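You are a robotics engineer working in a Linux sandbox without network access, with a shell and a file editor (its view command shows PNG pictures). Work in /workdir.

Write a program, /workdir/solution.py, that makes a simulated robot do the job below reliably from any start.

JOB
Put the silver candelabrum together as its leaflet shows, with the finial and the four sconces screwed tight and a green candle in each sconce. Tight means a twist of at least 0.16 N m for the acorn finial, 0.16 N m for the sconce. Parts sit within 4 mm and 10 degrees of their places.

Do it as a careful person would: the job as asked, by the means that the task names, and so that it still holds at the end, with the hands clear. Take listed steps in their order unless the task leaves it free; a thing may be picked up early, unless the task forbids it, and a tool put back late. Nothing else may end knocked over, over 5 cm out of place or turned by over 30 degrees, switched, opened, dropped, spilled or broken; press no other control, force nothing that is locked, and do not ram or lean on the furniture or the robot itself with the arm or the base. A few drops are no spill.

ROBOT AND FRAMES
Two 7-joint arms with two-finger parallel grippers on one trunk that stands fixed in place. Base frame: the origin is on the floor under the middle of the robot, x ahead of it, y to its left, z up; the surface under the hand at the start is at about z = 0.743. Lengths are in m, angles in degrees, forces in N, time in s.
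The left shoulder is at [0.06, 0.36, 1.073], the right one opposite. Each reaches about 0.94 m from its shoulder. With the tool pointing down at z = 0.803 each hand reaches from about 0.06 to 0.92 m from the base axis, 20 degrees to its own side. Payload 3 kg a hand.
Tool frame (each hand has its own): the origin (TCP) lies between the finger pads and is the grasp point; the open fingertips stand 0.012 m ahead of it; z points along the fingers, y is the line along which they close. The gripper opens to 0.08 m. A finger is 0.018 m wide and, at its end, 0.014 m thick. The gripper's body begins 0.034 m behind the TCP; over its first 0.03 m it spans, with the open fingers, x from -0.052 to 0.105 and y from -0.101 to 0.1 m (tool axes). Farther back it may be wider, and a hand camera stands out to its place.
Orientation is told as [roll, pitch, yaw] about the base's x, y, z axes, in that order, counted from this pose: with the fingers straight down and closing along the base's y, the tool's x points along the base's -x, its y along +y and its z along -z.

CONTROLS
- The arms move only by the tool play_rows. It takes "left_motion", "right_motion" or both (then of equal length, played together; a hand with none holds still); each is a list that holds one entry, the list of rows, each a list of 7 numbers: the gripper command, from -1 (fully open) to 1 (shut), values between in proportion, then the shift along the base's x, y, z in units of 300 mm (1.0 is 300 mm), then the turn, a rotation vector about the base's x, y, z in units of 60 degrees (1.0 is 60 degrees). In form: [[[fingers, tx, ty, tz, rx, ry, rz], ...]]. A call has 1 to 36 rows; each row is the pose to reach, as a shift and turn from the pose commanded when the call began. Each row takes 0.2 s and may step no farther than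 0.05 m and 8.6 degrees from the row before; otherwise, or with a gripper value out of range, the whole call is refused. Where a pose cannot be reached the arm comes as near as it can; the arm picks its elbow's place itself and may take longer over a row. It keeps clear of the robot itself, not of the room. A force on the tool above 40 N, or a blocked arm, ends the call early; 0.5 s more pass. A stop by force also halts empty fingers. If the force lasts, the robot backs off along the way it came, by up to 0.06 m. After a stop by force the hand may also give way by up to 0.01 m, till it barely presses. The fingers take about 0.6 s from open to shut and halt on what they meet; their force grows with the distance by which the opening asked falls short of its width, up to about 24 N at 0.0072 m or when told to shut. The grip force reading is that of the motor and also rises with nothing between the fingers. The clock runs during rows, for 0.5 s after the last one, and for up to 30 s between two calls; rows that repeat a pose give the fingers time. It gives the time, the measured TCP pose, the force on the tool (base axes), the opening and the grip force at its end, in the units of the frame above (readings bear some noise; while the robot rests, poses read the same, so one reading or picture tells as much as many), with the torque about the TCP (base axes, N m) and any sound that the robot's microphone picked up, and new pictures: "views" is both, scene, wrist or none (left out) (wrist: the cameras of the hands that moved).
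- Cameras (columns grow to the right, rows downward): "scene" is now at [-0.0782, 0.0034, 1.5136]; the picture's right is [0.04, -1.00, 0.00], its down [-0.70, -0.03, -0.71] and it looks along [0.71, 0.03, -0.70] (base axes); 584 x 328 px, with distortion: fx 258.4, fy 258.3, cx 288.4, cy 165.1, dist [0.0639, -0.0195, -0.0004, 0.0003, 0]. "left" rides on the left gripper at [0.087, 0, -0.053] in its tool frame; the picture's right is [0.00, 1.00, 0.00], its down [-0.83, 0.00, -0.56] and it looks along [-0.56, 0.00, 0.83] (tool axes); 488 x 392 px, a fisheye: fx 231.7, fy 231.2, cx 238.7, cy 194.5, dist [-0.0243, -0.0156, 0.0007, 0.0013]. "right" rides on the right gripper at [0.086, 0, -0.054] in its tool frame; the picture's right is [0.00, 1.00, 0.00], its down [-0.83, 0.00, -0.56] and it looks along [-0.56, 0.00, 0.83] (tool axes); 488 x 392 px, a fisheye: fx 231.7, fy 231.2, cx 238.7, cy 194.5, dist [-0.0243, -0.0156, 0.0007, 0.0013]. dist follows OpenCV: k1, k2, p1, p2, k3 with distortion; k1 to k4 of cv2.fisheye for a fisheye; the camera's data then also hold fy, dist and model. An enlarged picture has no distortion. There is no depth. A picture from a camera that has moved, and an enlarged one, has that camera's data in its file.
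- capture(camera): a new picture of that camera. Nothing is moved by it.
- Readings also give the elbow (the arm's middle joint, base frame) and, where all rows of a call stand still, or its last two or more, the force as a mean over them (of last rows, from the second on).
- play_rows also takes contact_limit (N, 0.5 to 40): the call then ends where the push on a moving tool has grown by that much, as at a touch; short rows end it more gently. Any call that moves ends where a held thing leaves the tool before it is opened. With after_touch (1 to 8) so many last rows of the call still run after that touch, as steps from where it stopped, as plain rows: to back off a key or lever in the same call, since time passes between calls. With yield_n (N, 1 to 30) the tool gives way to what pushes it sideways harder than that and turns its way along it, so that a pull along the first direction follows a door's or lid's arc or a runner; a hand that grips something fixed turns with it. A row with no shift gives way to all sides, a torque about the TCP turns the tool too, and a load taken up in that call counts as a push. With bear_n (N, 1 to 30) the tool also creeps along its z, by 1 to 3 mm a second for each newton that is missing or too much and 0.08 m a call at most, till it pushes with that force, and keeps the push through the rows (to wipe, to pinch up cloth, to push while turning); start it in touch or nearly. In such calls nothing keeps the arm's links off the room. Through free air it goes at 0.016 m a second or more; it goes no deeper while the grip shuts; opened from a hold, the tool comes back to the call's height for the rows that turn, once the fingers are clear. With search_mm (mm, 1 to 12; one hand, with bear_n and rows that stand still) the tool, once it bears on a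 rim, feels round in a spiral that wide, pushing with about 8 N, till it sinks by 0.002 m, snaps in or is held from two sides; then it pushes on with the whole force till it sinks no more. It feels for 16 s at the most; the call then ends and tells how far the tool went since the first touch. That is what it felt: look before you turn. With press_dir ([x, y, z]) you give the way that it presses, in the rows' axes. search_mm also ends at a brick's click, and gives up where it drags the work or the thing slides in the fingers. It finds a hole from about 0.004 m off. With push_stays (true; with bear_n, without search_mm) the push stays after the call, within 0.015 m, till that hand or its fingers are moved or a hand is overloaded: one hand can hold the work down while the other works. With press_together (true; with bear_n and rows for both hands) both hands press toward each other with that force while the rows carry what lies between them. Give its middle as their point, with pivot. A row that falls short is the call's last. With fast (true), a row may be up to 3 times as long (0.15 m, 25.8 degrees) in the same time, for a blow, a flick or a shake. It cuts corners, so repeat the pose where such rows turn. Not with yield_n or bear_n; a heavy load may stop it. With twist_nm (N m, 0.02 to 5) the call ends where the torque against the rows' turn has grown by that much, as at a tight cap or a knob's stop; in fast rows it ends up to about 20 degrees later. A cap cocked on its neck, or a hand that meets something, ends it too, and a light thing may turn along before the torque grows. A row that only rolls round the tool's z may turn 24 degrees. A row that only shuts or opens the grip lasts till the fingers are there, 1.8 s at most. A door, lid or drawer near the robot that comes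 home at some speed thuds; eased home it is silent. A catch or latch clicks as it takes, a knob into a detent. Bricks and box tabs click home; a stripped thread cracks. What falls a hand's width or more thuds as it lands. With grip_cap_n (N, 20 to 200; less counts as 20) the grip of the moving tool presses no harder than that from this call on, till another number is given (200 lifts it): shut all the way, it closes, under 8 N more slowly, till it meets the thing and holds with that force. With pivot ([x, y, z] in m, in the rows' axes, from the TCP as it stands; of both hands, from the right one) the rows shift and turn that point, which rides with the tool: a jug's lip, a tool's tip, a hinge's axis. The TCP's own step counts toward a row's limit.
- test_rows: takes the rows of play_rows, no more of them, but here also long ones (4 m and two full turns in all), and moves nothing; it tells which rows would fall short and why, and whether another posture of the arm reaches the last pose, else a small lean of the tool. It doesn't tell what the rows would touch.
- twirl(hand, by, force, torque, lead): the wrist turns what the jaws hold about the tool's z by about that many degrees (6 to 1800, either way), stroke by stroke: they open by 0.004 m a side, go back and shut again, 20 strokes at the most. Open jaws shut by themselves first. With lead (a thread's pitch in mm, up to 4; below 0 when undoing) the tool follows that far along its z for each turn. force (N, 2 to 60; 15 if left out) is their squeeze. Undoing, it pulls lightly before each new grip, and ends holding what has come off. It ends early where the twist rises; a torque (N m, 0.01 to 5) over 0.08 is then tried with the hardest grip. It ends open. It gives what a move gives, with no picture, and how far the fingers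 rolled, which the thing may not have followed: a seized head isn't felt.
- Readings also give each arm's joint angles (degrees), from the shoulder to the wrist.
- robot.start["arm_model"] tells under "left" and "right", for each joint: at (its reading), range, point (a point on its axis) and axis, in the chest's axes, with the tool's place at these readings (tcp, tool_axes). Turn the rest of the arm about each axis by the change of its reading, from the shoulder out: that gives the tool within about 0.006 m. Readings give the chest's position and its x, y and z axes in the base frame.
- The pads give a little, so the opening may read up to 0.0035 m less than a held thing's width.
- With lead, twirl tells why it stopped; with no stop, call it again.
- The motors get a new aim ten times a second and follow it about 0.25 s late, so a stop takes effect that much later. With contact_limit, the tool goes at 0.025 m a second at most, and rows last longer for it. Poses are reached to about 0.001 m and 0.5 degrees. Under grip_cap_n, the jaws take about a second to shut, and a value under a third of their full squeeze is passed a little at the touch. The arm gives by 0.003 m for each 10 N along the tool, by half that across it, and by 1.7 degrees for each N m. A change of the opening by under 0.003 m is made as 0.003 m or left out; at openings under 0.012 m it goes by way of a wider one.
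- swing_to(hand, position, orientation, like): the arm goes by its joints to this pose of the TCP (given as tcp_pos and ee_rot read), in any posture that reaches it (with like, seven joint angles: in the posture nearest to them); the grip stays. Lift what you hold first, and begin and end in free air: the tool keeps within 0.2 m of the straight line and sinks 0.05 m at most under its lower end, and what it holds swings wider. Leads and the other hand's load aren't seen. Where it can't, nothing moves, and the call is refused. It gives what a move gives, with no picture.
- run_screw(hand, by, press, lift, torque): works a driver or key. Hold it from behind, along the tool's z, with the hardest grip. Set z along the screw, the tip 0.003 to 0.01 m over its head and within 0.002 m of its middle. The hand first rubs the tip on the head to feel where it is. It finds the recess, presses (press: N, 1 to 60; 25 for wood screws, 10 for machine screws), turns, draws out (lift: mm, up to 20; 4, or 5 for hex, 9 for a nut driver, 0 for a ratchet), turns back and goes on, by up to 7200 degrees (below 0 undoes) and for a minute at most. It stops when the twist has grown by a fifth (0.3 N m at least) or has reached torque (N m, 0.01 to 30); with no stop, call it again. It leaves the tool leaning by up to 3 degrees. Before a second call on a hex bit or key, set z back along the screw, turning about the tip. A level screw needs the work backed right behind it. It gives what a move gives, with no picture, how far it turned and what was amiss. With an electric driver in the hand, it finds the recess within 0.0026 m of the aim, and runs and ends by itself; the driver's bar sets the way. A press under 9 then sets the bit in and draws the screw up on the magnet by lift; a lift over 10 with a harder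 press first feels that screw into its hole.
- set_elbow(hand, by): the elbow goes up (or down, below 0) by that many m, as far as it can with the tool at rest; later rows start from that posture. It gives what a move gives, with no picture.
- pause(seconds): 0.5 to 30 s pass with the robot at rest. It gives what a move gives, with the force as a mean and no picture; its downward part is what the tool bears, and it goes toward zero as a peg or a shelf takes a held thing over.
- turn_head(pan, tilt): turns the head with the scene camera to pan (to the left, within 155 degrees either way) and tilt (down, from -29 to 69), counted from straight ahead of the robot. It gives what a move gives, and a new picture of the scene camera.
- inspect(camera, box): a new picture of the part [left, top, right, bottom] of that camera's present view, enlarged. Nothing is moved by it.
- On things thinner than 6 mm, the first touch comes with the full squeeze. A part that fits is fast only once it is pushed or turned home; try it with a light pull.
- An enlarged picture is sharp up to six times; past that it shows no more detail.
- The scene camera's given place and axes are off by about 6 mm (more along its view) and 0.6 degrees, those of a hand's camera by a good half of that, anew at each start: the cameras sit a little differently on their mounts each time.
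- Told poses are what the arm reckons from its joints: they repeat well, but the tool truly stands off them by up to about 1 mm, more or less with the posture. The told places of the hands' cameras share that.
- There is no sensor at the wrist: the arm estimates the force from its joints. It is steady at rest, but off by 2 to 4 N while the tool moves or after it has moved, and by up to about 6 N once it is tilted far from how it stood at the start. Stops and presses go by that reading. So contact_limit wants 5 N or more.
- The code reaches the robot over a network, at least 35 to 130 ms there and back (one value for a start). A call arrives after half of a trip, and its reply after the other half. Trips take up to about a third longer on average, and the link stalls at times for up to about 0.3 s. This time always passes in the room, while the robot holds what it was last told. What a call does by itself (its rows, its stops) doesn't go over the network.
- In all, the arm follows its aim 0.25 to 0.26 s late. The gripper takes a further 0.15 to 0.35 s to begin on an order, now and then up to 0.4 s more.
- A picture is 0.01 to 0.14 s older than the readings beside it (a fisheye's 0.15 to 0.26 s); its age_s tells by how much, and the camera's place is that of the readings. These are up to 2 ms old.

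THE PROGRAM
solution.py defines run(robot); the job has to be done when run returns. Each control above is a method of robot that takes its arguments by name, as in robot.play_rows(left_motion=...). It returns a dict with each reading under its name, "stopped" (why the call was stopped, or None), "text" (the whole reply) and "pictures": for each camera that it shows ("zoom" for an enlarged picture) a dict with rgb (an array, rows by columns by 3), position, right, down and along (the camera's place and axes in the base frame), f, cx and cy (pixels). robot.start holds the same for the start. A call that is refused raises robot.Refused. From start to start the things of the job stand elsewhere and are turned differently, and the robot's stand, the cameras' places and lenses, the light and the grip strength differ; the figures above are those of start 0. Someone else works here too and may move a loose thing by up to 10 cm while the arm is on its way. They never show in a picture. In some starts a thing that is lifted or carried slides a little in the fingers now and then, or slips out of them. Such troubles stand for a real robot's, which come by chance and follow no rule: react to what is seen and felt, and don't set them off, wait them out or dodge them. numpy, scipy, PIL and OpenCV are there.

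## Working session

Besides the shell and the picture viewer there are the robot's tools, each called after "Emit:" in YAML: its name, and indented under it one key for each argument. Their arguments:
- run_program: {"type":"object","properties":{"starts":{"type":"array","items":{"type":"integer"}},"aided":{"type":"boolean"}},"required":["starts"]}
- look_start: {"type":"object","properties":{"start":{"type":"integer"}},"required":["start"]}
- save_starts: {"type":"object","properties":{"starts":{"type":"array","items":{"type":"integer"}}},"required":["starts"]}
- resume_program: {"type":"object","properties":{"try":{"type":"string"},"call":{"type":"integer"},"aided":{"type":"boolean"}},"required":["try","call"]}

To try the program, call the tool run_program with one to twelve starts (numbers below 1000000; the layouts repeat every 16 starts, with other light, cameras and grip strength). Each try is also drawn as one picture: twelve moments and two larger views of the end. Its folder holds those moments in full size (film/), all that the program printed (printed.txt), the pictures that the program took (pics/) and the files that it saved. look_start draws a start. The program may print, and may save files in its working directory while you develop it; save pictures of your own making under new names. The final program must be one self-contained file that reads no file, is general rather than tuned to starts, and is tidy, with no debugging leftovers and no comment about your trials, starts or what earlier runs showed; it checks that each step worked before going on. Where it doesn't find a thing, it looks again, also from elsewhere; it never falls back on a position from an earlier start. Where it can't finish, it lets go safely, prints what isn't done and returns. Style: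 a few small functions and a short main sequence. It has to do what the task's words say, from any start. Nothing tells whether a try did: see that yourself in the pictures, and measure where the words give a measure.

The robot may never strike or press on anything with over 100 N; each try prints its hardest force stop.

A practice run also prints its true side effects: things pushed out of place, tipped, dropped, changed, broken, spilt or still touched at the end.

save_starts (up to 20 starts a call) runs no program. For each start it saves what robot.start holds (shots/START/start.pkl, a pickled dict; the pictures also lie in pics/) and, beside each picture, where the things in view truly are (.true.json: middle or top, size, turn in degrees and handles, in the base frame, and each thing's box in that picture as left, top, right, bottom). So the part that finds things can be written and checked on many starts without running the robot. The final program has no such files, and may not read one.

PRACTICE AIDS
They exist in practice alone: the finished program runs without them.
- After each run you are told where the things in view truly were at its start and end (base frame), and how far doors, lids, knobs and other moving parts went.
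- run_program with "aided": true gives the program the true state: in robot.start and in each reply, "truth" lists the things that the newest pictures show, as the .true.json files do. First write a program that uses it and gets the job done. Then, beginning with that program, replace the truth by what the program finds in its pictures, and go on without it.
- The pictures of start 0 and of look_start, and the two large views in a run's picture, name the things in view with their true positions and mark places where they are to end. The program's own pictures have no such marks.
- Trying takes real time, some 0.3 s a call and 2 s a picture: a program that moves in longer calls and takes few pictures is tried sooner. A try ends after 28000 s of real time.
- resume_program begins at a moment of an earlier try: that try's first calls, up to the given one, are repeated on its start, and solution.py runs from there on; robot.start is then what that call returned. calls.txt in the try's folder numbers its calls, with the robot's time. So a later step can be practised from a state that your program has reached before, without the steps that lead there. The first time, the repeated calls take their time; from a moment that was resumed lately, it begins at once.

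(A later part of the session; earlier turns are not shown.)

```bash
cd /workdir && ls && cat build.sh && wc -l src/* && cat src/a_vision.py
```

```text
build.sh
dev
pics
runs
shots
solution.py
src
start0
tmp
#!/bin/sh
cd /workdir; cat src/*.py "$@" > solution.py; python3 -c "import solution"; rm -rf __pycache__; date
  287 src/a_vision.py
  188 src/b_hand.py
  202 src/c_table.py
  356 src/d_job.py
 1033 total
"""Puts the silver candelabrum together.

The right hand surveys the table, carries the foot to a clear spot and fits every part there, in the leaflet's order.
Parts that it cannot take as they stand are first brought closer by either hand.
Poses are 4 x 4 transforms in metres; the measures of parts and hands are in millimetres, angles in degrees.
"""
from collections import namedtuple
from contextlib import suppress
from dataclasses import dataclass
from itertools import product

import cv2
import numpy as np
from numpy.linalg import inv, norm
from scipy import ndimage
from scipy.optimize import least_squares
from scipy.spatial.transform import Rotation

MM = 0.001
UP = np.array([0.0, 0.0, 1.0])
TIGHT = 0.185  # N m: the twist asked for, with a margin
PLAY = 16  # how much wider than a part the fingers open
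HOVER = 85  # how far above a grip the hand stops to look

# ---------------------------------------------------------------- the parts

STUDS = 60.1 * np.array([(1, 1), (1, -1), (-1, -1), (-1, 1)])
ARMS = [(*stud * share, 11, 47 * share) for stud in STUDS for share in (0.35, 0.6, 0.8, 1)]

# How many there are; the height and width of the grip; the height of the seat above the table, and how far the part
# slides to get there; the outline that marks the seat, and its height; cylinders (x, y, radius, top) round the part.
Kind = namedtuple('Kind', 'count grip width level depth mark mark_level bulk')
KINDS = {
    'foot': Kind(1, 113, 9.5, 0, 0, None, 0, [(0, 0, 60, 20), (0, 0, 35, 30), (0, 0, 6, 141)]),
    'stem': Kind(1, 44, 38, 30, 96, 'rod', 0, [(0, 0, 20, 70)]),
    'branch': Kind(1, 28, 29, 100, 26, 'stem', 30, [(0, 0, 15, 30)] + ARMS),
    'finial': Kind(1, 13.5, 25, 136, 5, 'hub', 100, [(0, 0, 13, 38)]),
    'pan': Kind(4, 13.5, 46.5, 136, 11, 'stud', 136, [(0, 0, 24, 10)]),
    'sconce': Kind(4, 28, 30, 141, 6, 'pan', 136, [(0, 0, 16, 38)]),
    'candle': Kind(4, 76, 20, 154, 22, 'sconce', 138, [(0, 0, 10, 106)]),
}
THREAD_TURNS = {'finial': 6, 'sconce': 3}
# A toppled part: the height of its base's middle, its tilt, and the lean from which it rights itself.
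LYING = {'stem': (14.7, 84, 12), 'finial': (12.6, 90, 20), 'sconce': (14.3, 89, 15), 'candle': (10, 90, 4)}

# An edge point is (x, y, z) of a centre, radius, angle, lean of the surface, how it follows the viewer, and sign.
FIXED, RING, FLANK = range(3)


def ring(r, z, sign, arc=180, count=32, side=0, lean=0):
    """Edge points of a level circle, or of its arc toward the viewer; sign is 1 where the inside is the brighter."""
    angles = np.radians(side + arc * (np.arange(count) * 2 + 1 - count) / count)
    return [(0, 0, z, r, angle, lean, RING, sign) for angle in angles]


def flank(low, high, sign, count=4):
    """Edge points on both sides of the silhouette of a cone between two (radius, height) points."""
    slope = (high[0] - low[0]) / (high[1] - low[1])
    points = np.linspace(low, high, 2 * count + 1)[1::2]
    return [(0, 0, z, r, side, slope, FLANK, sign) for r, z in points for side in (-1, 1)]


def square(half, z, sign):
    """Edge points of a level square."""
    return [(-t * np.sin(angle), t * np.cos(angle), z, half, angle, 0, FIXED, sign)
            for angle in np.radians([0, 90, 180, 270]) for t in np.linspace(-0.8, 0.8, 6) * half]


def patch(*profile):
    """Edge points around a bright stretch of a lying part, given by (radius, height) points."""
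    points = ring(*profile[0], 1, 70, 6, lean=20) + ring(*profile[-1], 1, 70, 6, lean=-20)
    for low, high in zip(profile, profile[1:]):
        points += flank(low, high, 1, round((high[1] - low[1]) ** 0.5))
    return points


COLLARS = [(*stud, 36, 11, angle, 0, FIXED, 1) for stud in STUDS for angle in np.radians(range(0, 360, 20))]
EDGES = {
    'foot': ring(59.5, 7.8, 1, count=40) + ring(46, 16, 1),
    'rod': ring(46, 16, 1, count=16) + ring(15, 30, 1, count=16) + square(4, 126, -1),
    'stem': ring(14, 70, 1) + ring(6.1, 70, -1),
    'square': square(4, 96, 0),
    'hub': ring(13, 30, 1) + square(4.4, 30, -1),
    'branch': ring(13, 30, 1) + square(4.4, 30, -1) + COLLARS,
    'stud': ring(11, 0, 1),
    'finial': ring(12.6, 14, 1, 100, 20) + ring(10.5, 16, -1, 80, 20),
    'pan': ring(24, 10, 1, count=48) + ring(3.75, 2, -1, count=16),
    'sconce': ring(16, 38, 1) + ring(11.95, 38, -1),
    'candle': flank((10, 35), (10, 92), 1, 8) + flank((10, 92), (4, 100), 1, 6) + ring(10, 92, 1, 80, 10, 180),
    'lying stem': patch((11, -2), (6, 13), (12, 34), (16, 48), (14, 55)) + patch((9, 65), (7, 70)),
    'lying finial': patch((9, -1), (10, 14)) + patch((5, 17), (8, 23), (2, 34)),
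    'lying sconce': patch((6, 0), (5, 6)) + patch((2, 15), (8, 19), (11, 39)),
    'lying candle': patch((10, 0), (10, 90), (4, 100)),
}
EDGES = {name: np.array(rows) * [MM, MM, MM, MM, 1, 1, 1, 1] for name, rows in EDGES.items()}


@dataclass(eq=False)
class Part:
    kind: str
    frame: np.ndarray
    fitted: bool = False
    waiting: bool = False  # for other parts to be moved out of the way
    awkward: bool = False  # It lies, and may be gripped at any angle that gets it out into the open.

    @property
    def size(self):
        return KINDS[self.kind]

    @property
    def gape(self):
        return self.size.width + PLAY + 20 * self.awkward


class Mishap(Exception):
    """A step did not go as it should."""


def require(condition, complaint):
    if not condition:
        raise Mishap(complaint)


# ---------------------------------------------------------------- geometry

def pose(place=(0, 0, 0), turn=(0, 0, 0)):
    """Rigid transforms from shifts (m) and rotation vectors (degrees)."""
    frame = np.tile(np.eye(4), np.broadcast_shapes(np.shape(place), np.shape(turn))[:-1] + (1, 1))
    frame[..., :3, :3] = Rotation.from_rotvec(np.array(turn, float), degrees=True).as_matrix()
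    frame[..., :3, 3] = place
    return frame


def carry(frame, points):
    """Transforms rows of points."""
    return points @ np.swapaxes(frame[..., :3, :3], -1, -2) + frame[..., None, :3, 3]


def raised(frame, height):
    return pose(height * MM * UP) @ frame


def toppled(kind):
    """The pose of a part that lies with its middle over the origin."""
    height, tilt, _ = LYING[kind]
    return pose(np.array([-KINDS[kind].bulk[0][3] / 2, 0, height]) * MM, [0, tilt, 0])


def lies(frame):
    return bool(np.any(frame[..., 2, 2] < 0.7))


def attitude_of(kind, frame):
    """The pose at the origin of a part that stands or lies, as it does in this frame."""
    return toppled(kind) if lies(frame) else pose()


def turn_of(frame):
    return Rotation.from_matrix(frame[..., :3, :3]).as_rotvec(degrees=True)


def yaw_of(frame):
    return np.degrees(np.arctan2(-frame[..., 0, 1], frame[..., 1, 1]))


def bearing(way):
    return np.degrees(np.arctan2(way[..., 1], way[..., 0]))


def wrap(angle, period=360):
    return (angle + period / 2) % period - period / 2


def apart(one, other):
    """The distance between the origins of frames, in mm."""
    return norm(one[..., :3, 3] - other[..., :3, 3], axis=-1) / MM


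# ---------------------------------------------------------------- seeing

class Picture:
    def __init__(self, shot, fix=np.eye(4)):
        self.told = pose(shot['position'])
        self.told[:3, :3] = np.column_stack([shot['right'], shot['down'], shot['along']])
        self.camera = self.told @ fix
        self.f, self.centre = shot['f'], np.array([shot['cx'], shot['cy']])
        self.logs = np.log(shot['rgb'].astype(np.float32) + 8)

    def pixels(self, points):
        seen = carry(inv(self.camera), points)
        return self.centre + self.f * seen[..., :2] / np.maximum(seen[..., 2:], MM)

    def sample(self, image, points):
        """The values of an image of this view at rows of points in the room."""
        pixels = self.pixels(points).astype(np.float32)
        return cv2.remap(image, pixels, None, cv2.INTER_LINEAR, borderValue=[np.nan] * 4)

    def blot(self, part):
        """Blots a known part out, so that it is not taken for another."""
        for bottom, top, radius in zip(cylinders(part.kind, part.frame, 0)[0], *cylinders(part.kind, part.frame)):
            width = 2 * radius * MM * self.f / norm(top - self.camera[:3, 3])
            cv2.line(self.logs, *self.pixels(np.array([bottom, top])).astype(int).tolist(), [np.nan] * 3, int(width) + 1)

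    def slopes(self, name, blur):
        """Gradients of the greenness for wax and of the brightness for silver, levelled off at 1."""
        shade = self.logs @ np.float32([-2, 2, 0] if 'candle' in name else [0, 0.4, 0.6])
        slope = np.dstack(np.gradient(cv2.GaussianBlur(shade, (0, 0), blur))[::-1])
        return slope / (norm(slope, axis=2, keepdims=True) + np.float32(0.1 / np.hypot(blur, 1)))

    def match(self, name, frames, slopes):
        """For each pose of an outline, how strongly its edges show in sum, and how many are in view."""
        x, y, z, r, angle, lean, style, sign = EDGES[name].T
        ex, ey, ez = np.einsum('nij,ni->jn', frames[:, :3, :3], self.camera[:3, 3] - frames[:, :3, 3])[..., None]
        graze = np.where(style == FLANK, (r + lean * (ez - z)) / np.hypot(ex, ey), 0)
        angle = np.where(style == FLANK, angle * np.arccos(np.clip(graze, -1, 1)), angle)
        angle = angle + (style != FIXED) * np.arctan2(ey, ex)
        cos, sin = np.cos(angle), np.sin(angle)
        x, y = x + r * cos, y + r * sin
        lean = np.where((style == FLANK) | (lean != 0), lean, (cos * (ex - x) + sin * (ey - y)) / (ez - z))
        outward = np.dstack([cos, sin, -lean]) @ np.swapaxes(frames[:, :3, :3], 1, 2) @ self.camera[:3, :2]
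        slope = self.sample(slopes, carry(frames, np.dstack([x, y, z + 0 * x])))
        fall = -(slope * outward).sum(2) / norm(outward, axis=2)
        shown = (abs(graze) < 1) & np.isfinite(fall)
        return np.where(sign == 0, abs(fall), sign * fall).sum(1, where=shown), shown.sum(1)


def outline(kind, frame):
    return 'lying ' + kind if lies(frame) else kind


def middle_of(name, frames):
    return carry(frames, EDGES[name][:, :3].mean(0)[None])[..., 0, :]


def rate(views, name, frames):
    """How well poses of an outline agree with (picture, slopes) pairs, from 0 to 1."""
    total, count = np.sum([picture.match(name, frames, slopes) for picture, slopes in views], axis=0)
    return total / np.maximum(count, 0.6 * len(EDGES[name]))


def refine(pictures, name, guess, across, up=0, turn=0, lean=0):
    """The best pose of an outline within so many mm and degrees from a guess, and its rating."""
    dice = np.random.default_rng(0)
    spread = np.array([across, across, up, lean, lean, turn], float)
    pivot = pose(middle_of(name, guess))
    scale = MM * pictures[0].f / norm(pivot[:3, 3] - pictures[0].camera[:3, 3])
    pixels, finest = max(across, up) * scale, max(1, 1.3 * scale * ('lying' in name or name == 'foot'))
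    count = int(np.clip(pixels ** 2 * (1 + turn / 20) * (1 + lean), 300, 8000))
    moves = np.vstack([0 * spread, dice.uniform(-1, 1, (count, 6)) * spread])
    for blur in np.geomspace(max(pixels / 20, 1.2 * finest), finest, 4):
        views = [(picture, picture.slopes(name, blur)) for picture in pictures]
        for _ in range(3):
            frames = pivot @ pose(moves[:, :3] * MM, moves[:, 3:]) @ inv(pivot) @ guess
            scores = rate(views, name, frames)
            best = np.argsort(-scores)[:20]
            steps = moves[best] - moves[best[0]]
            steps = np.vstack([steps, dice.normal(size=(300, 20)) @ steps * dice.uniform(0, 0.3, (300, 1))])
            moves = np.clip(moves[best[0]] + steps, -spread, spread)
    return frames[best[0]], scores[best[0]]


def fit(pictures, name, guess, across, up=0, turn=0, propped=False):
    """Refines a guess. A lying part is also tried end for end, and one that may be propped on something askew."""
    guesses = [guess]
    if lies(guess):
        attitude = toppled(name.split()[-1])
        guesses.append(guess @ inv(attitude) @ pose(turn=180 * UP) @ attitude)
    hits = [refine(pictures, name, guess, across, up, turn) for guess in guesses]
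    if propped:
        askew = [refine(pictures, name, raised(frame, 5), 12, 8, turn, 16) for frame, _ in hits]
        hits += [(frame, score - 0.09) for frame, score in askew]
    return max(hits, key=lambda hit: hit[1])


def solve_mount(pictures, points):
    """The correction of a camera's mount that brings the sightings of one point together, the point and the misfit."""
    told = np.array([picture.told for picture in pictures])
    seen = carry(inv([picture.camera for picture in pictures]), points[:, None])[:, 0]
    rays = seen / norm(seen, axis=1, keepdims=True)

    def misfit(x):
        errors = (carry(inv(told @ pose(x[:3] * MM, x[3:6])), points[:1] + x[6:] * MM)[:, 0] - seen) / MM
        errors -= 0.8 * rays * (errors * rays).sum(1, keepdims=True)
        return np.r_[errors.ravel(), 0.05 * x[:3], 0.4 * x[3:6]]

    best = least_squares(misfit, np.zeros(9))
    return pose(best.x[:3] * MM, best.x[3:6]), points[0] + best.x[6:] * MM, abs(best.fun[:-6]).max()
```

```bash
cd /workdir && cat src/b_hand.py src/c_table.py
```

```text
# ---------------------------------------------------------------- the hands

DOWN = np.diag([-1.0, 1, -1, 1])
SQUEEZE = 8.5  # how much less than a part's width gives the full grip
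REACH = 0.716  # m, from the shoulder to the wrist


def block(xs, ys, zs):
    """Points that fill a box."""
    sides = [np.linspace(low, high, int((high - low) / 14) + 2) for low, high in (xs, ys, zs)]
    return np.stack(np.meshgrid(*sides), -1).reshape(-1, 3)


FINGER = np.vstack([block((-9, 9), (0, 15), (-6, 12)), block((-10, 10), (4, 27), (-30, -14))])
PALM = np.vstack([block((-26, 26), (-103, 103), (-60, -35)), block((-52, -26), (-15, 15), (-85, -43)),
                  block((72, 105), (-15, 15), (-54, -41))])


def tool_pose(place, yaw, tilt=0):
    """Fingers down and turned by yaw; tilt leans the hand so that its camera rises."""
    return pose(place, np.multiply.outer(yaw, UP)) @ pose(turn=np.multiply.outer(tilt, [0, 1, 0])) @ DOWN


class Hand:
    def __init__(self, robot, side):
        self.robot, self.side = robot, side
        self.sign = 1 if side == 'left' else -1
        self.shoulder = np.add(robot.start['chest position'], [0.06, 0.36 * self.sign, 0])
        self.rest = tool_pose(self.shoulder + [0.36, 0.08 * self.sign, 0.03], 0)
        self.lens = self.read(robot.start)['pictures'][side]
        self.mount = inv(self.tool) @ Picture(self.lens).told
        self.fix, self.calibrated = np.eye(4), False
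        self.opening, self.load, self.hold, self.gripped = 80.0, None, None, 0

    def read(self, reply):
        self.tcp = np.array(reply[self.side + '_tcp_pos'])
        turn = Rotation.from_euler('xyz', reply[self.side + '_ee_rot'], degrees=True)
        self.tool = pose(self.tcp, turn.as_rotvec(degrees=True)) @ DOWN
        self.width = reply[self.side + '_grip_width'] / MM
        self.push, self.torque = reply[self.side + '_ft_force'][2], reply[self.side + '_moment'][2]
        self.joints = reply[self.side + '_joint angles']
        self.stopped = reply.get('stopped') or ''
        return reply

    def wrists(self, tools):
        """Where the wrist joint stands for these tool poses."""
        way = carry(inv(tools), self.shoulder[None]) * [1, 1, 0]
        return carry(tools, 0.088 * way / norm(way, axis=2, keepdims=True) - 0.207 * UP)[:, 0]

    def shape(self, tools, opening):
        """Level discs, as middles and radii (mm), that bound the hand and its load from below in each tool pose."""
        finger = FINGER + [0, max(opening, self.gripped) / 2, 0]
        points = carry(tools, np.vstack([PALM, finger, finger * [1, -1, 1]]) * MM)
        wrists = self.wrists(tools)
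        across = np.cross(tools[:, :3, 2], wrists - tools[:, :3, 3])
        forearms = wrists + 0.12 * (self.shoulder + 0.1 * UP - wrists)
        joints = np.stack([wrists, wrists + 0.85 * across, forearms, tools[:, :3, 3] - 0.14 * tools[:, :3, 2]], 1)
        sizes = np.r_[np.zeros(points.shape[1]), 60, 55, 55, 48]
        points = np.hstack([points, joints - sizes[-4:, None] * MM * UP])
        if self.load:
            bottoms, radii = cylinders(self.load.kind, tools @ self.hold, 0)
            points, sizes = np.hstack([points, bottoms]), np.r_[sizes, radii]
        return points, sizes

    def roll(self, tools):
        """How far these tool poses are turned from the middle of the last joint's range."""
        return wrap(yaw_of(tools) - bearing(tools[..., :3, 3] - self.shoulder) + 45 * self.sign)

    def strain(self, tools):
        """How hard these tool poses are for the arm; infinite where they are out of reach."""
        way = self.wrists(tools) - self.shoulder
        reach = norm(way, axis=1)
        ahead, lean, up = (pose(turn=-np.outer(bearing(way), UP)) @ tools)[:, :3, 2].T
        forearm = np.arcsin(-way[:, 2] / reach) + np.arccos(np.minimum((reach ** 2 + 0.0476) / (0.7856 * reach), 1))
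        bend = np.degrees(np.arctan2(-up, ahead) - forearm) - 12
        roll = abs(self.roll(tools)) + 40 * abs(lean)
        strain = np.maximum([3 * abs(lean), (roll - 135) / 30, -bend / 15, 60 * (reach - 0.7)], 0).sum(0)
        possible = (reach > 0.25) & (reach < REACH) & (roll < 152) & (bend > -27) & (abs(lean) < 0.45)
        return np.where(possible, strain, np.inf)

    def path(self, start, end, step=40):
        """Poses along a straight line, as far as it is in reach, turning the way round that the wrist allows."""
        ends = np.array([start, end])
        yaws = self.roll(ends) + bearing(ends[:, :3, 3] - self.shoulder) - 45 * self.sign
        ends = np.column_stack([ends[:, :3, 3], yaws, turn_of(pose(turn=-np.outer(yaws, UP)) @ ends @ DOWN)])
        change = ends[1] - ends[0]
        way = np.linspace(*ends, int(max(norm(change[:3]) / (step * MM), norm(change[3:]) / 8)) + 2)
        tools = pose(way[:, :3], np.outer(way[:, 3], UP)) @ pose(turn=way[:, 4:]) @ DOWN
        arms = self.wrists(tools) - self.shoulder
        return pose(arms * [1, 1, 0] * np.minimum(REACH / norm(arms, axis=1, keepdims=True) - 1, 0)) @ tools

    def play(self, tools, **options):
        """Goes through some poses and watches the load; tells why it was stopped, if it was."""
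        shifts, turns = (tools[:, :3, 3] - self.tcp) / 0.3, turn_of(tools @ inv(self.tool)) / 60
        rows = [[1 - self.opening / 40, *shift, *turn] for shift, turn in zip(shifts.tolist(), turns.tolist())]
        self.read(self.robot.play_rows(**{self.side + '_motion': [rows]}, **options))
        if self.load and (abs(self.width - self.gripped) > 2.5 or 'left the tool' in self.stopped):
            raise Mishap(f'the {self.load.kind} has slipped')
        return self.stopped

    def move(self, target, step=40, **options):
        """Goes to a pose by steps of so many mm, and tells whether it got there."""
        most = 34 if options else 20
        for _ in range(6):
            way = self.path(self.tool, target, step)[1:]
            last = len(way) <= most
            stopped = self.play(np.vstack([way, way[-1:], way[-1:]]) if last else way[:most], **options)
            if stopped or last and not 2.5 < apart(self.tool, way[-1]) < 6:
                break
        return apart(self.tool, target) < 3 and norm(turn_of(inv(target) @ self.tool)) < 2

    def above(self, target):
        """How many mm higher than a pose the tool is."""
        return (self.tcp[2] - target[2, 3]) / MM

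    def lower(self, target, step=5):
        """Lines up over a pose and sinks to it slowly, stopping at a touch."""
        self.move(raised(target, self.above(target)))
        return self.move(target, step, contact_limit=9)

    def bear(self, force, **options):
        self.play(np.array([self.tool] * 8), bear_n=force, press_dir=[0, 0, -1], **options)

    def settle(self, target):
        """Sinks to a pose, or until the load bears on something."""
        bias = self.push
        if not self.lower(target, 2):
            self.bear(max(bias + 4, 2))

    def twist(self, angle, **options):
        """Turns the tool clockwise about the vertical, and tells how far it got."""
        before = self.roll(self.tool)
        angles = np.linspace(0, angle, int(abs(angle) / 18) + 2)[1:]
        self.play(pose(self.tcp, -np.outer(angles, UP)) @ pose(-self.tcp) @ self.tool, fast=True, **options)
        return before - self.roll(self.tool)

    def unwind(self):
        """Raises the elbow when it has drifted to one side; high above the table, also untwists the upper arm."""
        if abs(self.joints[2]) > 30 and abs(self.joints[1]) > 12:
            self.read(self.robot.set_elbow(hand=self.side, by=0.2))
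        if abs(self.joints[2]) > 100 and self.tcp[2] > self.shoulder[2]:
            swing, lift, twist, *others = self.joints
            orientation = Rotation.from_matrix((self.tool @ DOWN)[:3, :3]).as_euler('xyz', degrees=True)
            with suppress(self.robot.Refused):
                self.read(self.robot.swing_to(
                    hand=self.side, position=self.tcp.tolist(), orientation=orientation.tolist(),
                    like=[wrap(swing + 180), -lift, wrap(twist + 180), *others]))

    def close(self, part, squeeze=SQUEEZE):
        """Grips a part, asking for so many mm less than its width; fingers that lose it then do not snap shut."""
        self.opening, self.gripped = max(part.size.width - squeeze, 0), part.size.width
        self.play(self.tool[None])
        if part.awkward:
            self.gripped = np.clip(self.width, self.gripped - 2, self.gripped + 22)
        require(abs(self.width - self.gripped) < 2.5, f'the fingers missed the {part.kind}')

    def open(self):
        self.opening, self.gripped, self.load = self.gripped + PLAY, 0, None
        self.play(self.tool[None])

    def look(self, point, radius):
        """An enlarged picture of what lies within so many mm of a point."""
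        seen = carry(inv(self.tool @ self.mount @ self.fix), point[None])[0]
        angle = np.arctan2(norm(seen[:2]), seen[2])
        angle *= np.polyval([*self.lens['dist'][::-1], 1], angle ** 2)
        middle = [self.lens['cx'], self.lens['cy']] + self.lens['f'] * angle * seen[:2] / norm(seen[:2])
        half = np.clip(self.lens['f'] * np.arctan2(radius * MM, norm(seen)), 36, 132)
        middle = np.clip(middle, half, np.array(self.lens['rgb'].shape[1::-1]) - half)
        reply = self.robot.inspect(camera=self.side, box=np.r_[middle - half, middle + half].tolist())
        return Picture(reply['pictures']['zoom'], self.fix)

    def view(self, name, frame, margin):
        """A picture of a whole outline."""
        points = EDGES[name]
        radius = (norm(points[:, :3] - points[:, :3].mean(0), axis=1) + points[:, 3]).max() / MM
        return self.look(middle_of(name, frame), radius + margin)

    def aimed(self, tools, point, slant=0):
        """Tool poses shifted sideways, so that the camera looks down on a point at a slant."""
        way = point - (tools @ self.mount @ self.fix)[..., :3, 3]
        back = np.cross(tools[..., :3, 1], UP) * np.tan(np.radians(slant)) * way[..., 2:]
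        return pose((way + back) * [1, 1, 0]) @ tools

    def stretch(self, frame):
        """How far a place is from the middle of the arm's reach."""
        return abs(norm((frame[:3, 3] - self.shoulder)[:2]) - 0.55)


# ---------------------------------------------------------------- the table and what stands on it

CELL = 3
PERCHES = [0, 5, 24]  # A candle stands on the table, in a hole of its rack, or on top of the rack.
ANY_TILT = [0, 10, 20, 28, 35, 40, 45, 50]
RIGHTING_TILT = -26
FITTING_TILTS = {'candle': [0, 8, 16], 'foot': [0, 10, 20, 28]}
# The costs of a grip that is good enough, that needs a part moved first, and that may touch what must stay.
GOOD, DETOUR, GRAZE = 8, 100, 500


def cylinders(kind, frames, end=1):
    """The upright cylinders that bound a part: the middles of their tops (end 0: their bottoms), and their radii."""
    x, y, radii, top = np.array(KINDS[kind].bulk, float).T
    if lies(frames) and kind in LYING:
        axis = carry(frames, np.outer([0.1, 0.5, 0.9], top * MM * UP))
        return axis + (2 * end - 1) * radii * MM * UP, np.repeat(radii, 3)
    return carry(frames, np.column_stack([x, y, end * top]) * MM), radii


def room_around(part, points):
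    """How far (mm) points of the table lie from a part's footprint."""
    tops, radii = cylinders(part.kind, part.frame)
    return (norm(points[..., None, :2] - tops[:, :2], axis=-1) / MM - radii).min(-1)


class Table:
    def __init__(self, heading):
        self.axes = pose(turn=heading * UP)
        x, y = np.mgrid[400:1100:CELL, -920:560:CELL] * MM
        self.grid = carry(self.axes, np.dstack([x, y, 0 * x]))
        self.level = 0.74
        self.bare, self.heights = np.ones(x.shape, bool), np.zeros(x.shape)
        self.parts, self.former, self.phantoms = [], [], []
        self.dice = np.random.default_rng(0)
        self.vary(0)

    def vary(self, tries):
        """After setbacks, grips are chosen more freely, and by turns parts are taken to lie awkwardly or propped up."""
        self.whim, self.awkward, self.propped = 0.2 * tries, tries % 4 >= 2, tries % 4 == 3

    def at(self, chart, points):
        """The values of a chart of the table under some points."""
        cells = ((points - self.grid[0, 0]) @ self.axes[:3, :2]) / (CELL * MM)
        return ndimage.map_coordinates(chart, np.moveaxis(cells, -1, 0), order=0)

    def inland(self, points):
        """How far (mm) points lie inside the bare wood."""
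        return self.at(CELL * ndimage.distance_transform_edt(np.pad(self.bare, 1))[1:-1, 1:-1], points)

    def loose(self, kind):
        return [part for part in self.parts if part.kind == kind and not part.fitted]

    def add(self, part):
        """Notes a part, in place of the least certain one of its kind if there would be too many."""
        spare = [other for other in self.parts if other.kind == part.kind][part.size.count - 1:]
        self.parts = [other for other in self.parts if other not in spare] + [part]
        return part

    def chart(self, pictures):
        """Maps by colour where the wood is bare, and how high the leaflets and other foreign things stand."""
        colours = np.array([picture.sample(cv2.GaussianBlur(picture.logs, (0, 0), 1.5), self.grid + self.level * UP)
                            for picture in pictures]) @ np.array([[1, -1, 0], [-1, 2, -1], [0, 1, 0]]).T
        red, yellow, bright = np.moveaxis(colours - np.nanmedian(colours, axis=(0, 1, 2)), 3, 0)
        wood = ((abs(red) < 0.12) & (abs(yellow) < 0.08) & (bright < 0.55)).any(0)
        pale = ((bright > 0.45) & (red < -0.06) & (yellow < 0.1)).any(0)
        patches, _ = ndimage.label(ndimage.binary_opening(pale & ~wood))
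        widths = CELL * np.array([0] + [ys.stop - ys.start for _, ys in ndimage.find_objects(patches)])
        paper = np.maximum.accumulate(widths[patches] > 150)
        silver = ndimage.binary_fill_holes(wood) & ndimage.binary_dilation(pale, iterations=3)
        wax = ndimage.binary_dilation(np.fmin.reduce(yellow) > 0.8, iterations=2)
        self.bare = ndimage.binary_opening(ndimage.median_filter(wood | silver | wax, 5) & ~paper, iterations=3)
        self.heights = np.where(paper, 2.75 * CELL * paper.cumsum(0), 22 * ~self.bare)

    def candidates(self, kind, lying, near):
        """Poses all over the table, or near a frame, in which a part might stand or lie beside the known parts."""
        step = 1 + lying
        area = ndimage.binary_dilation(self.bare, iterations=15)
        places = self.grid[::step, ::step][area[::step, ::step]] + self.level * UP
        for part in self.parts:
            places = places[room_around(part, places) > 7]
        frames = pose(places if near is None else places[norm(places - near[:3, 3], axis=1) < 0.14])
        if lying:
            frames = frames[:, None] @ pose(turn=np.outer(range(0, 360, 24), UP)) @ toppled(kind)
        return frames.reshape(-1, 4, 4)

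    def doubts(self, kind, frames):
        """What speaks against poses of a part: that they are off the bare wood, or were mistaken before."""
        lying = lies(frames)
        doubts = np.interp(self.inland(middle_of(outline(kind, frames), frames)), [0, 10], [0.25, 0])
        doubts *= lying or kind != 'candle'
        for part in {*self.former, *self.phantoms}:
            if part.kind == kind and lies(part.frame) == lying:
                doubts[apart(frames, part.frame) < 20] += 0.1 if part in self.phantoms else -0.1 * (not lying)
        return doubts

    def search(self, pictures, kind, count, lying=False, propped=False, near=None):
        """The likeliest poses of so many more parts of a kind, with their ratings."""
        frames = self.candidates(kind, lying, near)
        name, doubts, found = outline(kind, frames), self.doubts(kind, frames), []
        blur, across, turn = (2.4, 8, 20) if lying else (1.2, 4, 45 * (kind == 'branch'))
        for part, picture in product(self.parts, pictures):
            picture.blot(part)
        views = [(picture, picture.slopes(name, blur)) for picture in pictures]
        scores = np.hstack([rate(views, name.replace('branch', 'hub'), some) for some in np.array_split(frames, 100)])
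        for _ in range(count + 4):
            best = (scores - doubts).argmax()
            frame = frames[best]
            scores[apart(frames, frame) < 22] = -1
            if name == 'candle':
                frame = fit(pictures, name, raised(frame, 10), 6, 18)[0]
                frame[2, 3] = self.level + PERCHES[np.digitize((frame[2, 3] - self.level) / MM, [1, 16])] * MM
            frame, score = fit(pictures, name, frame, across, 0, turn, propped)
            if all(apart(frame, other) > 15 for other, _ in found):
                found.append((frame, score - doubts[best]))
        return sorted(found, key=lambda hit: -hit[1])[:count]

    def find_parts(self, pictures):
        """Adds the missing parts: first those that plainly stand there, then the best guesses, standing or lying."""
        def missing(kind):
            return KINDS[kind].count - sum(part.kind == kind for part in self.parts)

        order = ('foot', 'pan', 'sconce', 'branch', 'stem', 'candle', 'finial')
        for kind in filter(missing, order):
            sure = {'foot': 0.4, 'candle': 0.65}.get(kind, 0.55)
            self.parts += [Part(kind, frame) for frame, score in self.search(pictures, kind, missing(kind)) if score > sure]
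        for kind in order:
            for _ in range(missing(kind)):
                hits = [self.search(pictures, kind, 1, lying, self.propped)[0] for lying in {False, kind in LYING}]
                frame, score = max(hits, key=lambda hit: hit[1])
                if score < 0.4:
                    self.phantoms = [part for part in self.phantoms if part.kind != kind]
                    break
                self.parts.append(Part(kind, frame, awkward=self.awkward and lies(frame)))

    def gaps(self, hand, tools, opening, parts):
        """The clearance (mm) of a hand and its load in each pose from the foreign things, and from some parts."""
        points, sizes = hand.shape(tools, opening)
        heights = self.at(ndimage.grey_dilation(self.heights, 3), points)
        gaps = [np.where(heights > 0, (points[..., 2] - self.level) / MM - heights + 5, np.inf).min(1)]
        for part in parts:
            tops, radii = cylinders(part.kind, part.frame)
            x, y, z = np.moveaxis(points[:, :, None] - tops, 3, 0) / MM
            gaps.append(np.maximum(np.hypot(x, y) - radii - sizes[:, None], z).min((1, 2)))
        return np.array(gaps)

    def clearance(self, hand, tools):
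        return self.gaps(hand, tools, hand.opening, [part for part in self.parts if part is not hand.load]).min()

    def choose(self, hand, tools, part):
        """The best of some poses for a hand at a part: its cost, the pose, and the loose parts in its way."""
        costs = np.maximum(hand.strain(tools), hand.strain(raised(tools, HOVER)))
        tools, costs = tools[np.isfinite(costs)], costs[np.isfinite(costs)]
        if not len(tools):
            return np.inf, None, []
        others = [other for other in self.parts if other is not part and apart(other.frame, tools[0]) < 400]
        gaps = self.gaps(hand, tools, part.gape, others)
        tolls = [GRAZE] + [np.inf if other.fitted else GRAZE if other.waiting else DETOUR for other in others]
        costs += 20 / np.clip(gaps.min(0), 4, 25) + np.where(gaps.T < 4, tolls, 0).sum(1)
        costs += 2 * np.arccos(np.clip(-tools[:, 2, 2], -1, 1))
        costs += abs(wrap(yaw_of(tools) - bearing(tools[:, :3, 3] - hand.shoulder))) / 300
        costs[gaps[0] < -20] = np.inf
        best = (costs + self.whim * self.dice.random(len(costs))).argmin()
        blockers = [other for other, gap in zip(others, gaps[1:, best]) if gap < 4 and not other.waiting]
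        return costs[best], tools[best], blockers

    def grip(self, hand, part, final, frame=None):
        """The best way to take a part where it is or might be; a final grip serves to fit it, or to right it."""
        frame = part.frame if frame is None else frame
        attitude = attitude_of(part.kind, frame)
        yaws, tilts = turns(part.kind), FITTING_TILTS.get(part.kind, [0]) if final else ANY_TILT
        if lies(frame) and final:
            yaws, tilts = [180], [RIGHTING_TILT]
        elif lies(frame):
            skew = part.awkward * (30 if part.kind in ('stem', 'candle') else 90)
            yaws, tilts = yaws[abs(wrap(yaws, 180)) <= skew], [-24, -12] + ANY_TILT
        yaws, tilts = np.reshape(np.meshgrid(yaws, tilts), (2, -1))
        tools = tool_pose(carry(attitude, part.size.grip * MM * UP[None]), yaws, tilts)
        lowest = 1.5 + 12 * np.cos(np.radians(tilts)) + 9 * abs(np.sin(np.radians(tilts)))
        tools[:, 2, 3] = np.maximum(tools[:, 2, 3], lowest * MM)
        tools[tilts > 40, :2, 3] -= 5 * MM * tools[tilts > 40, :2, 2]
        return self.choose(hand, frame @ inv(attitude) @ tools, part)

    def spots(self, attitude, count=40000):
        """Poses for a part anywhere on the bare wood."""
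        places, yaws = self.dice.choice(self.grid[self.bare], count), self.dice.uniform(0, 360, count)
        return pose(places + self.level * UP, np.outer(yaws, UP)) @ attitude

    def room(self, part, frames):
        """The room (mm) round a part in each pose; the foot keeps well clear of things that will not go away."""
        tops, radii = cylinders(part.kind, frames)
        staying, going = (2.5, 0.7) if part.kind == 'foot' else (1.3, 1)
        others = [other for other in self.parts if other is not part]
        rooms = [going * (room_around(other, tops) - radii - 70 * other.fitted) for other in others]
        return np.min([staying * (self.inland(tops) - radii), *rooms], axis=(0, 2))


def turns(kind):
    """The turns about its axis at which a part can be gripped or set on."""
    return np.arange(0, 360, 90 if kind == 'branch' else 7.5)
```

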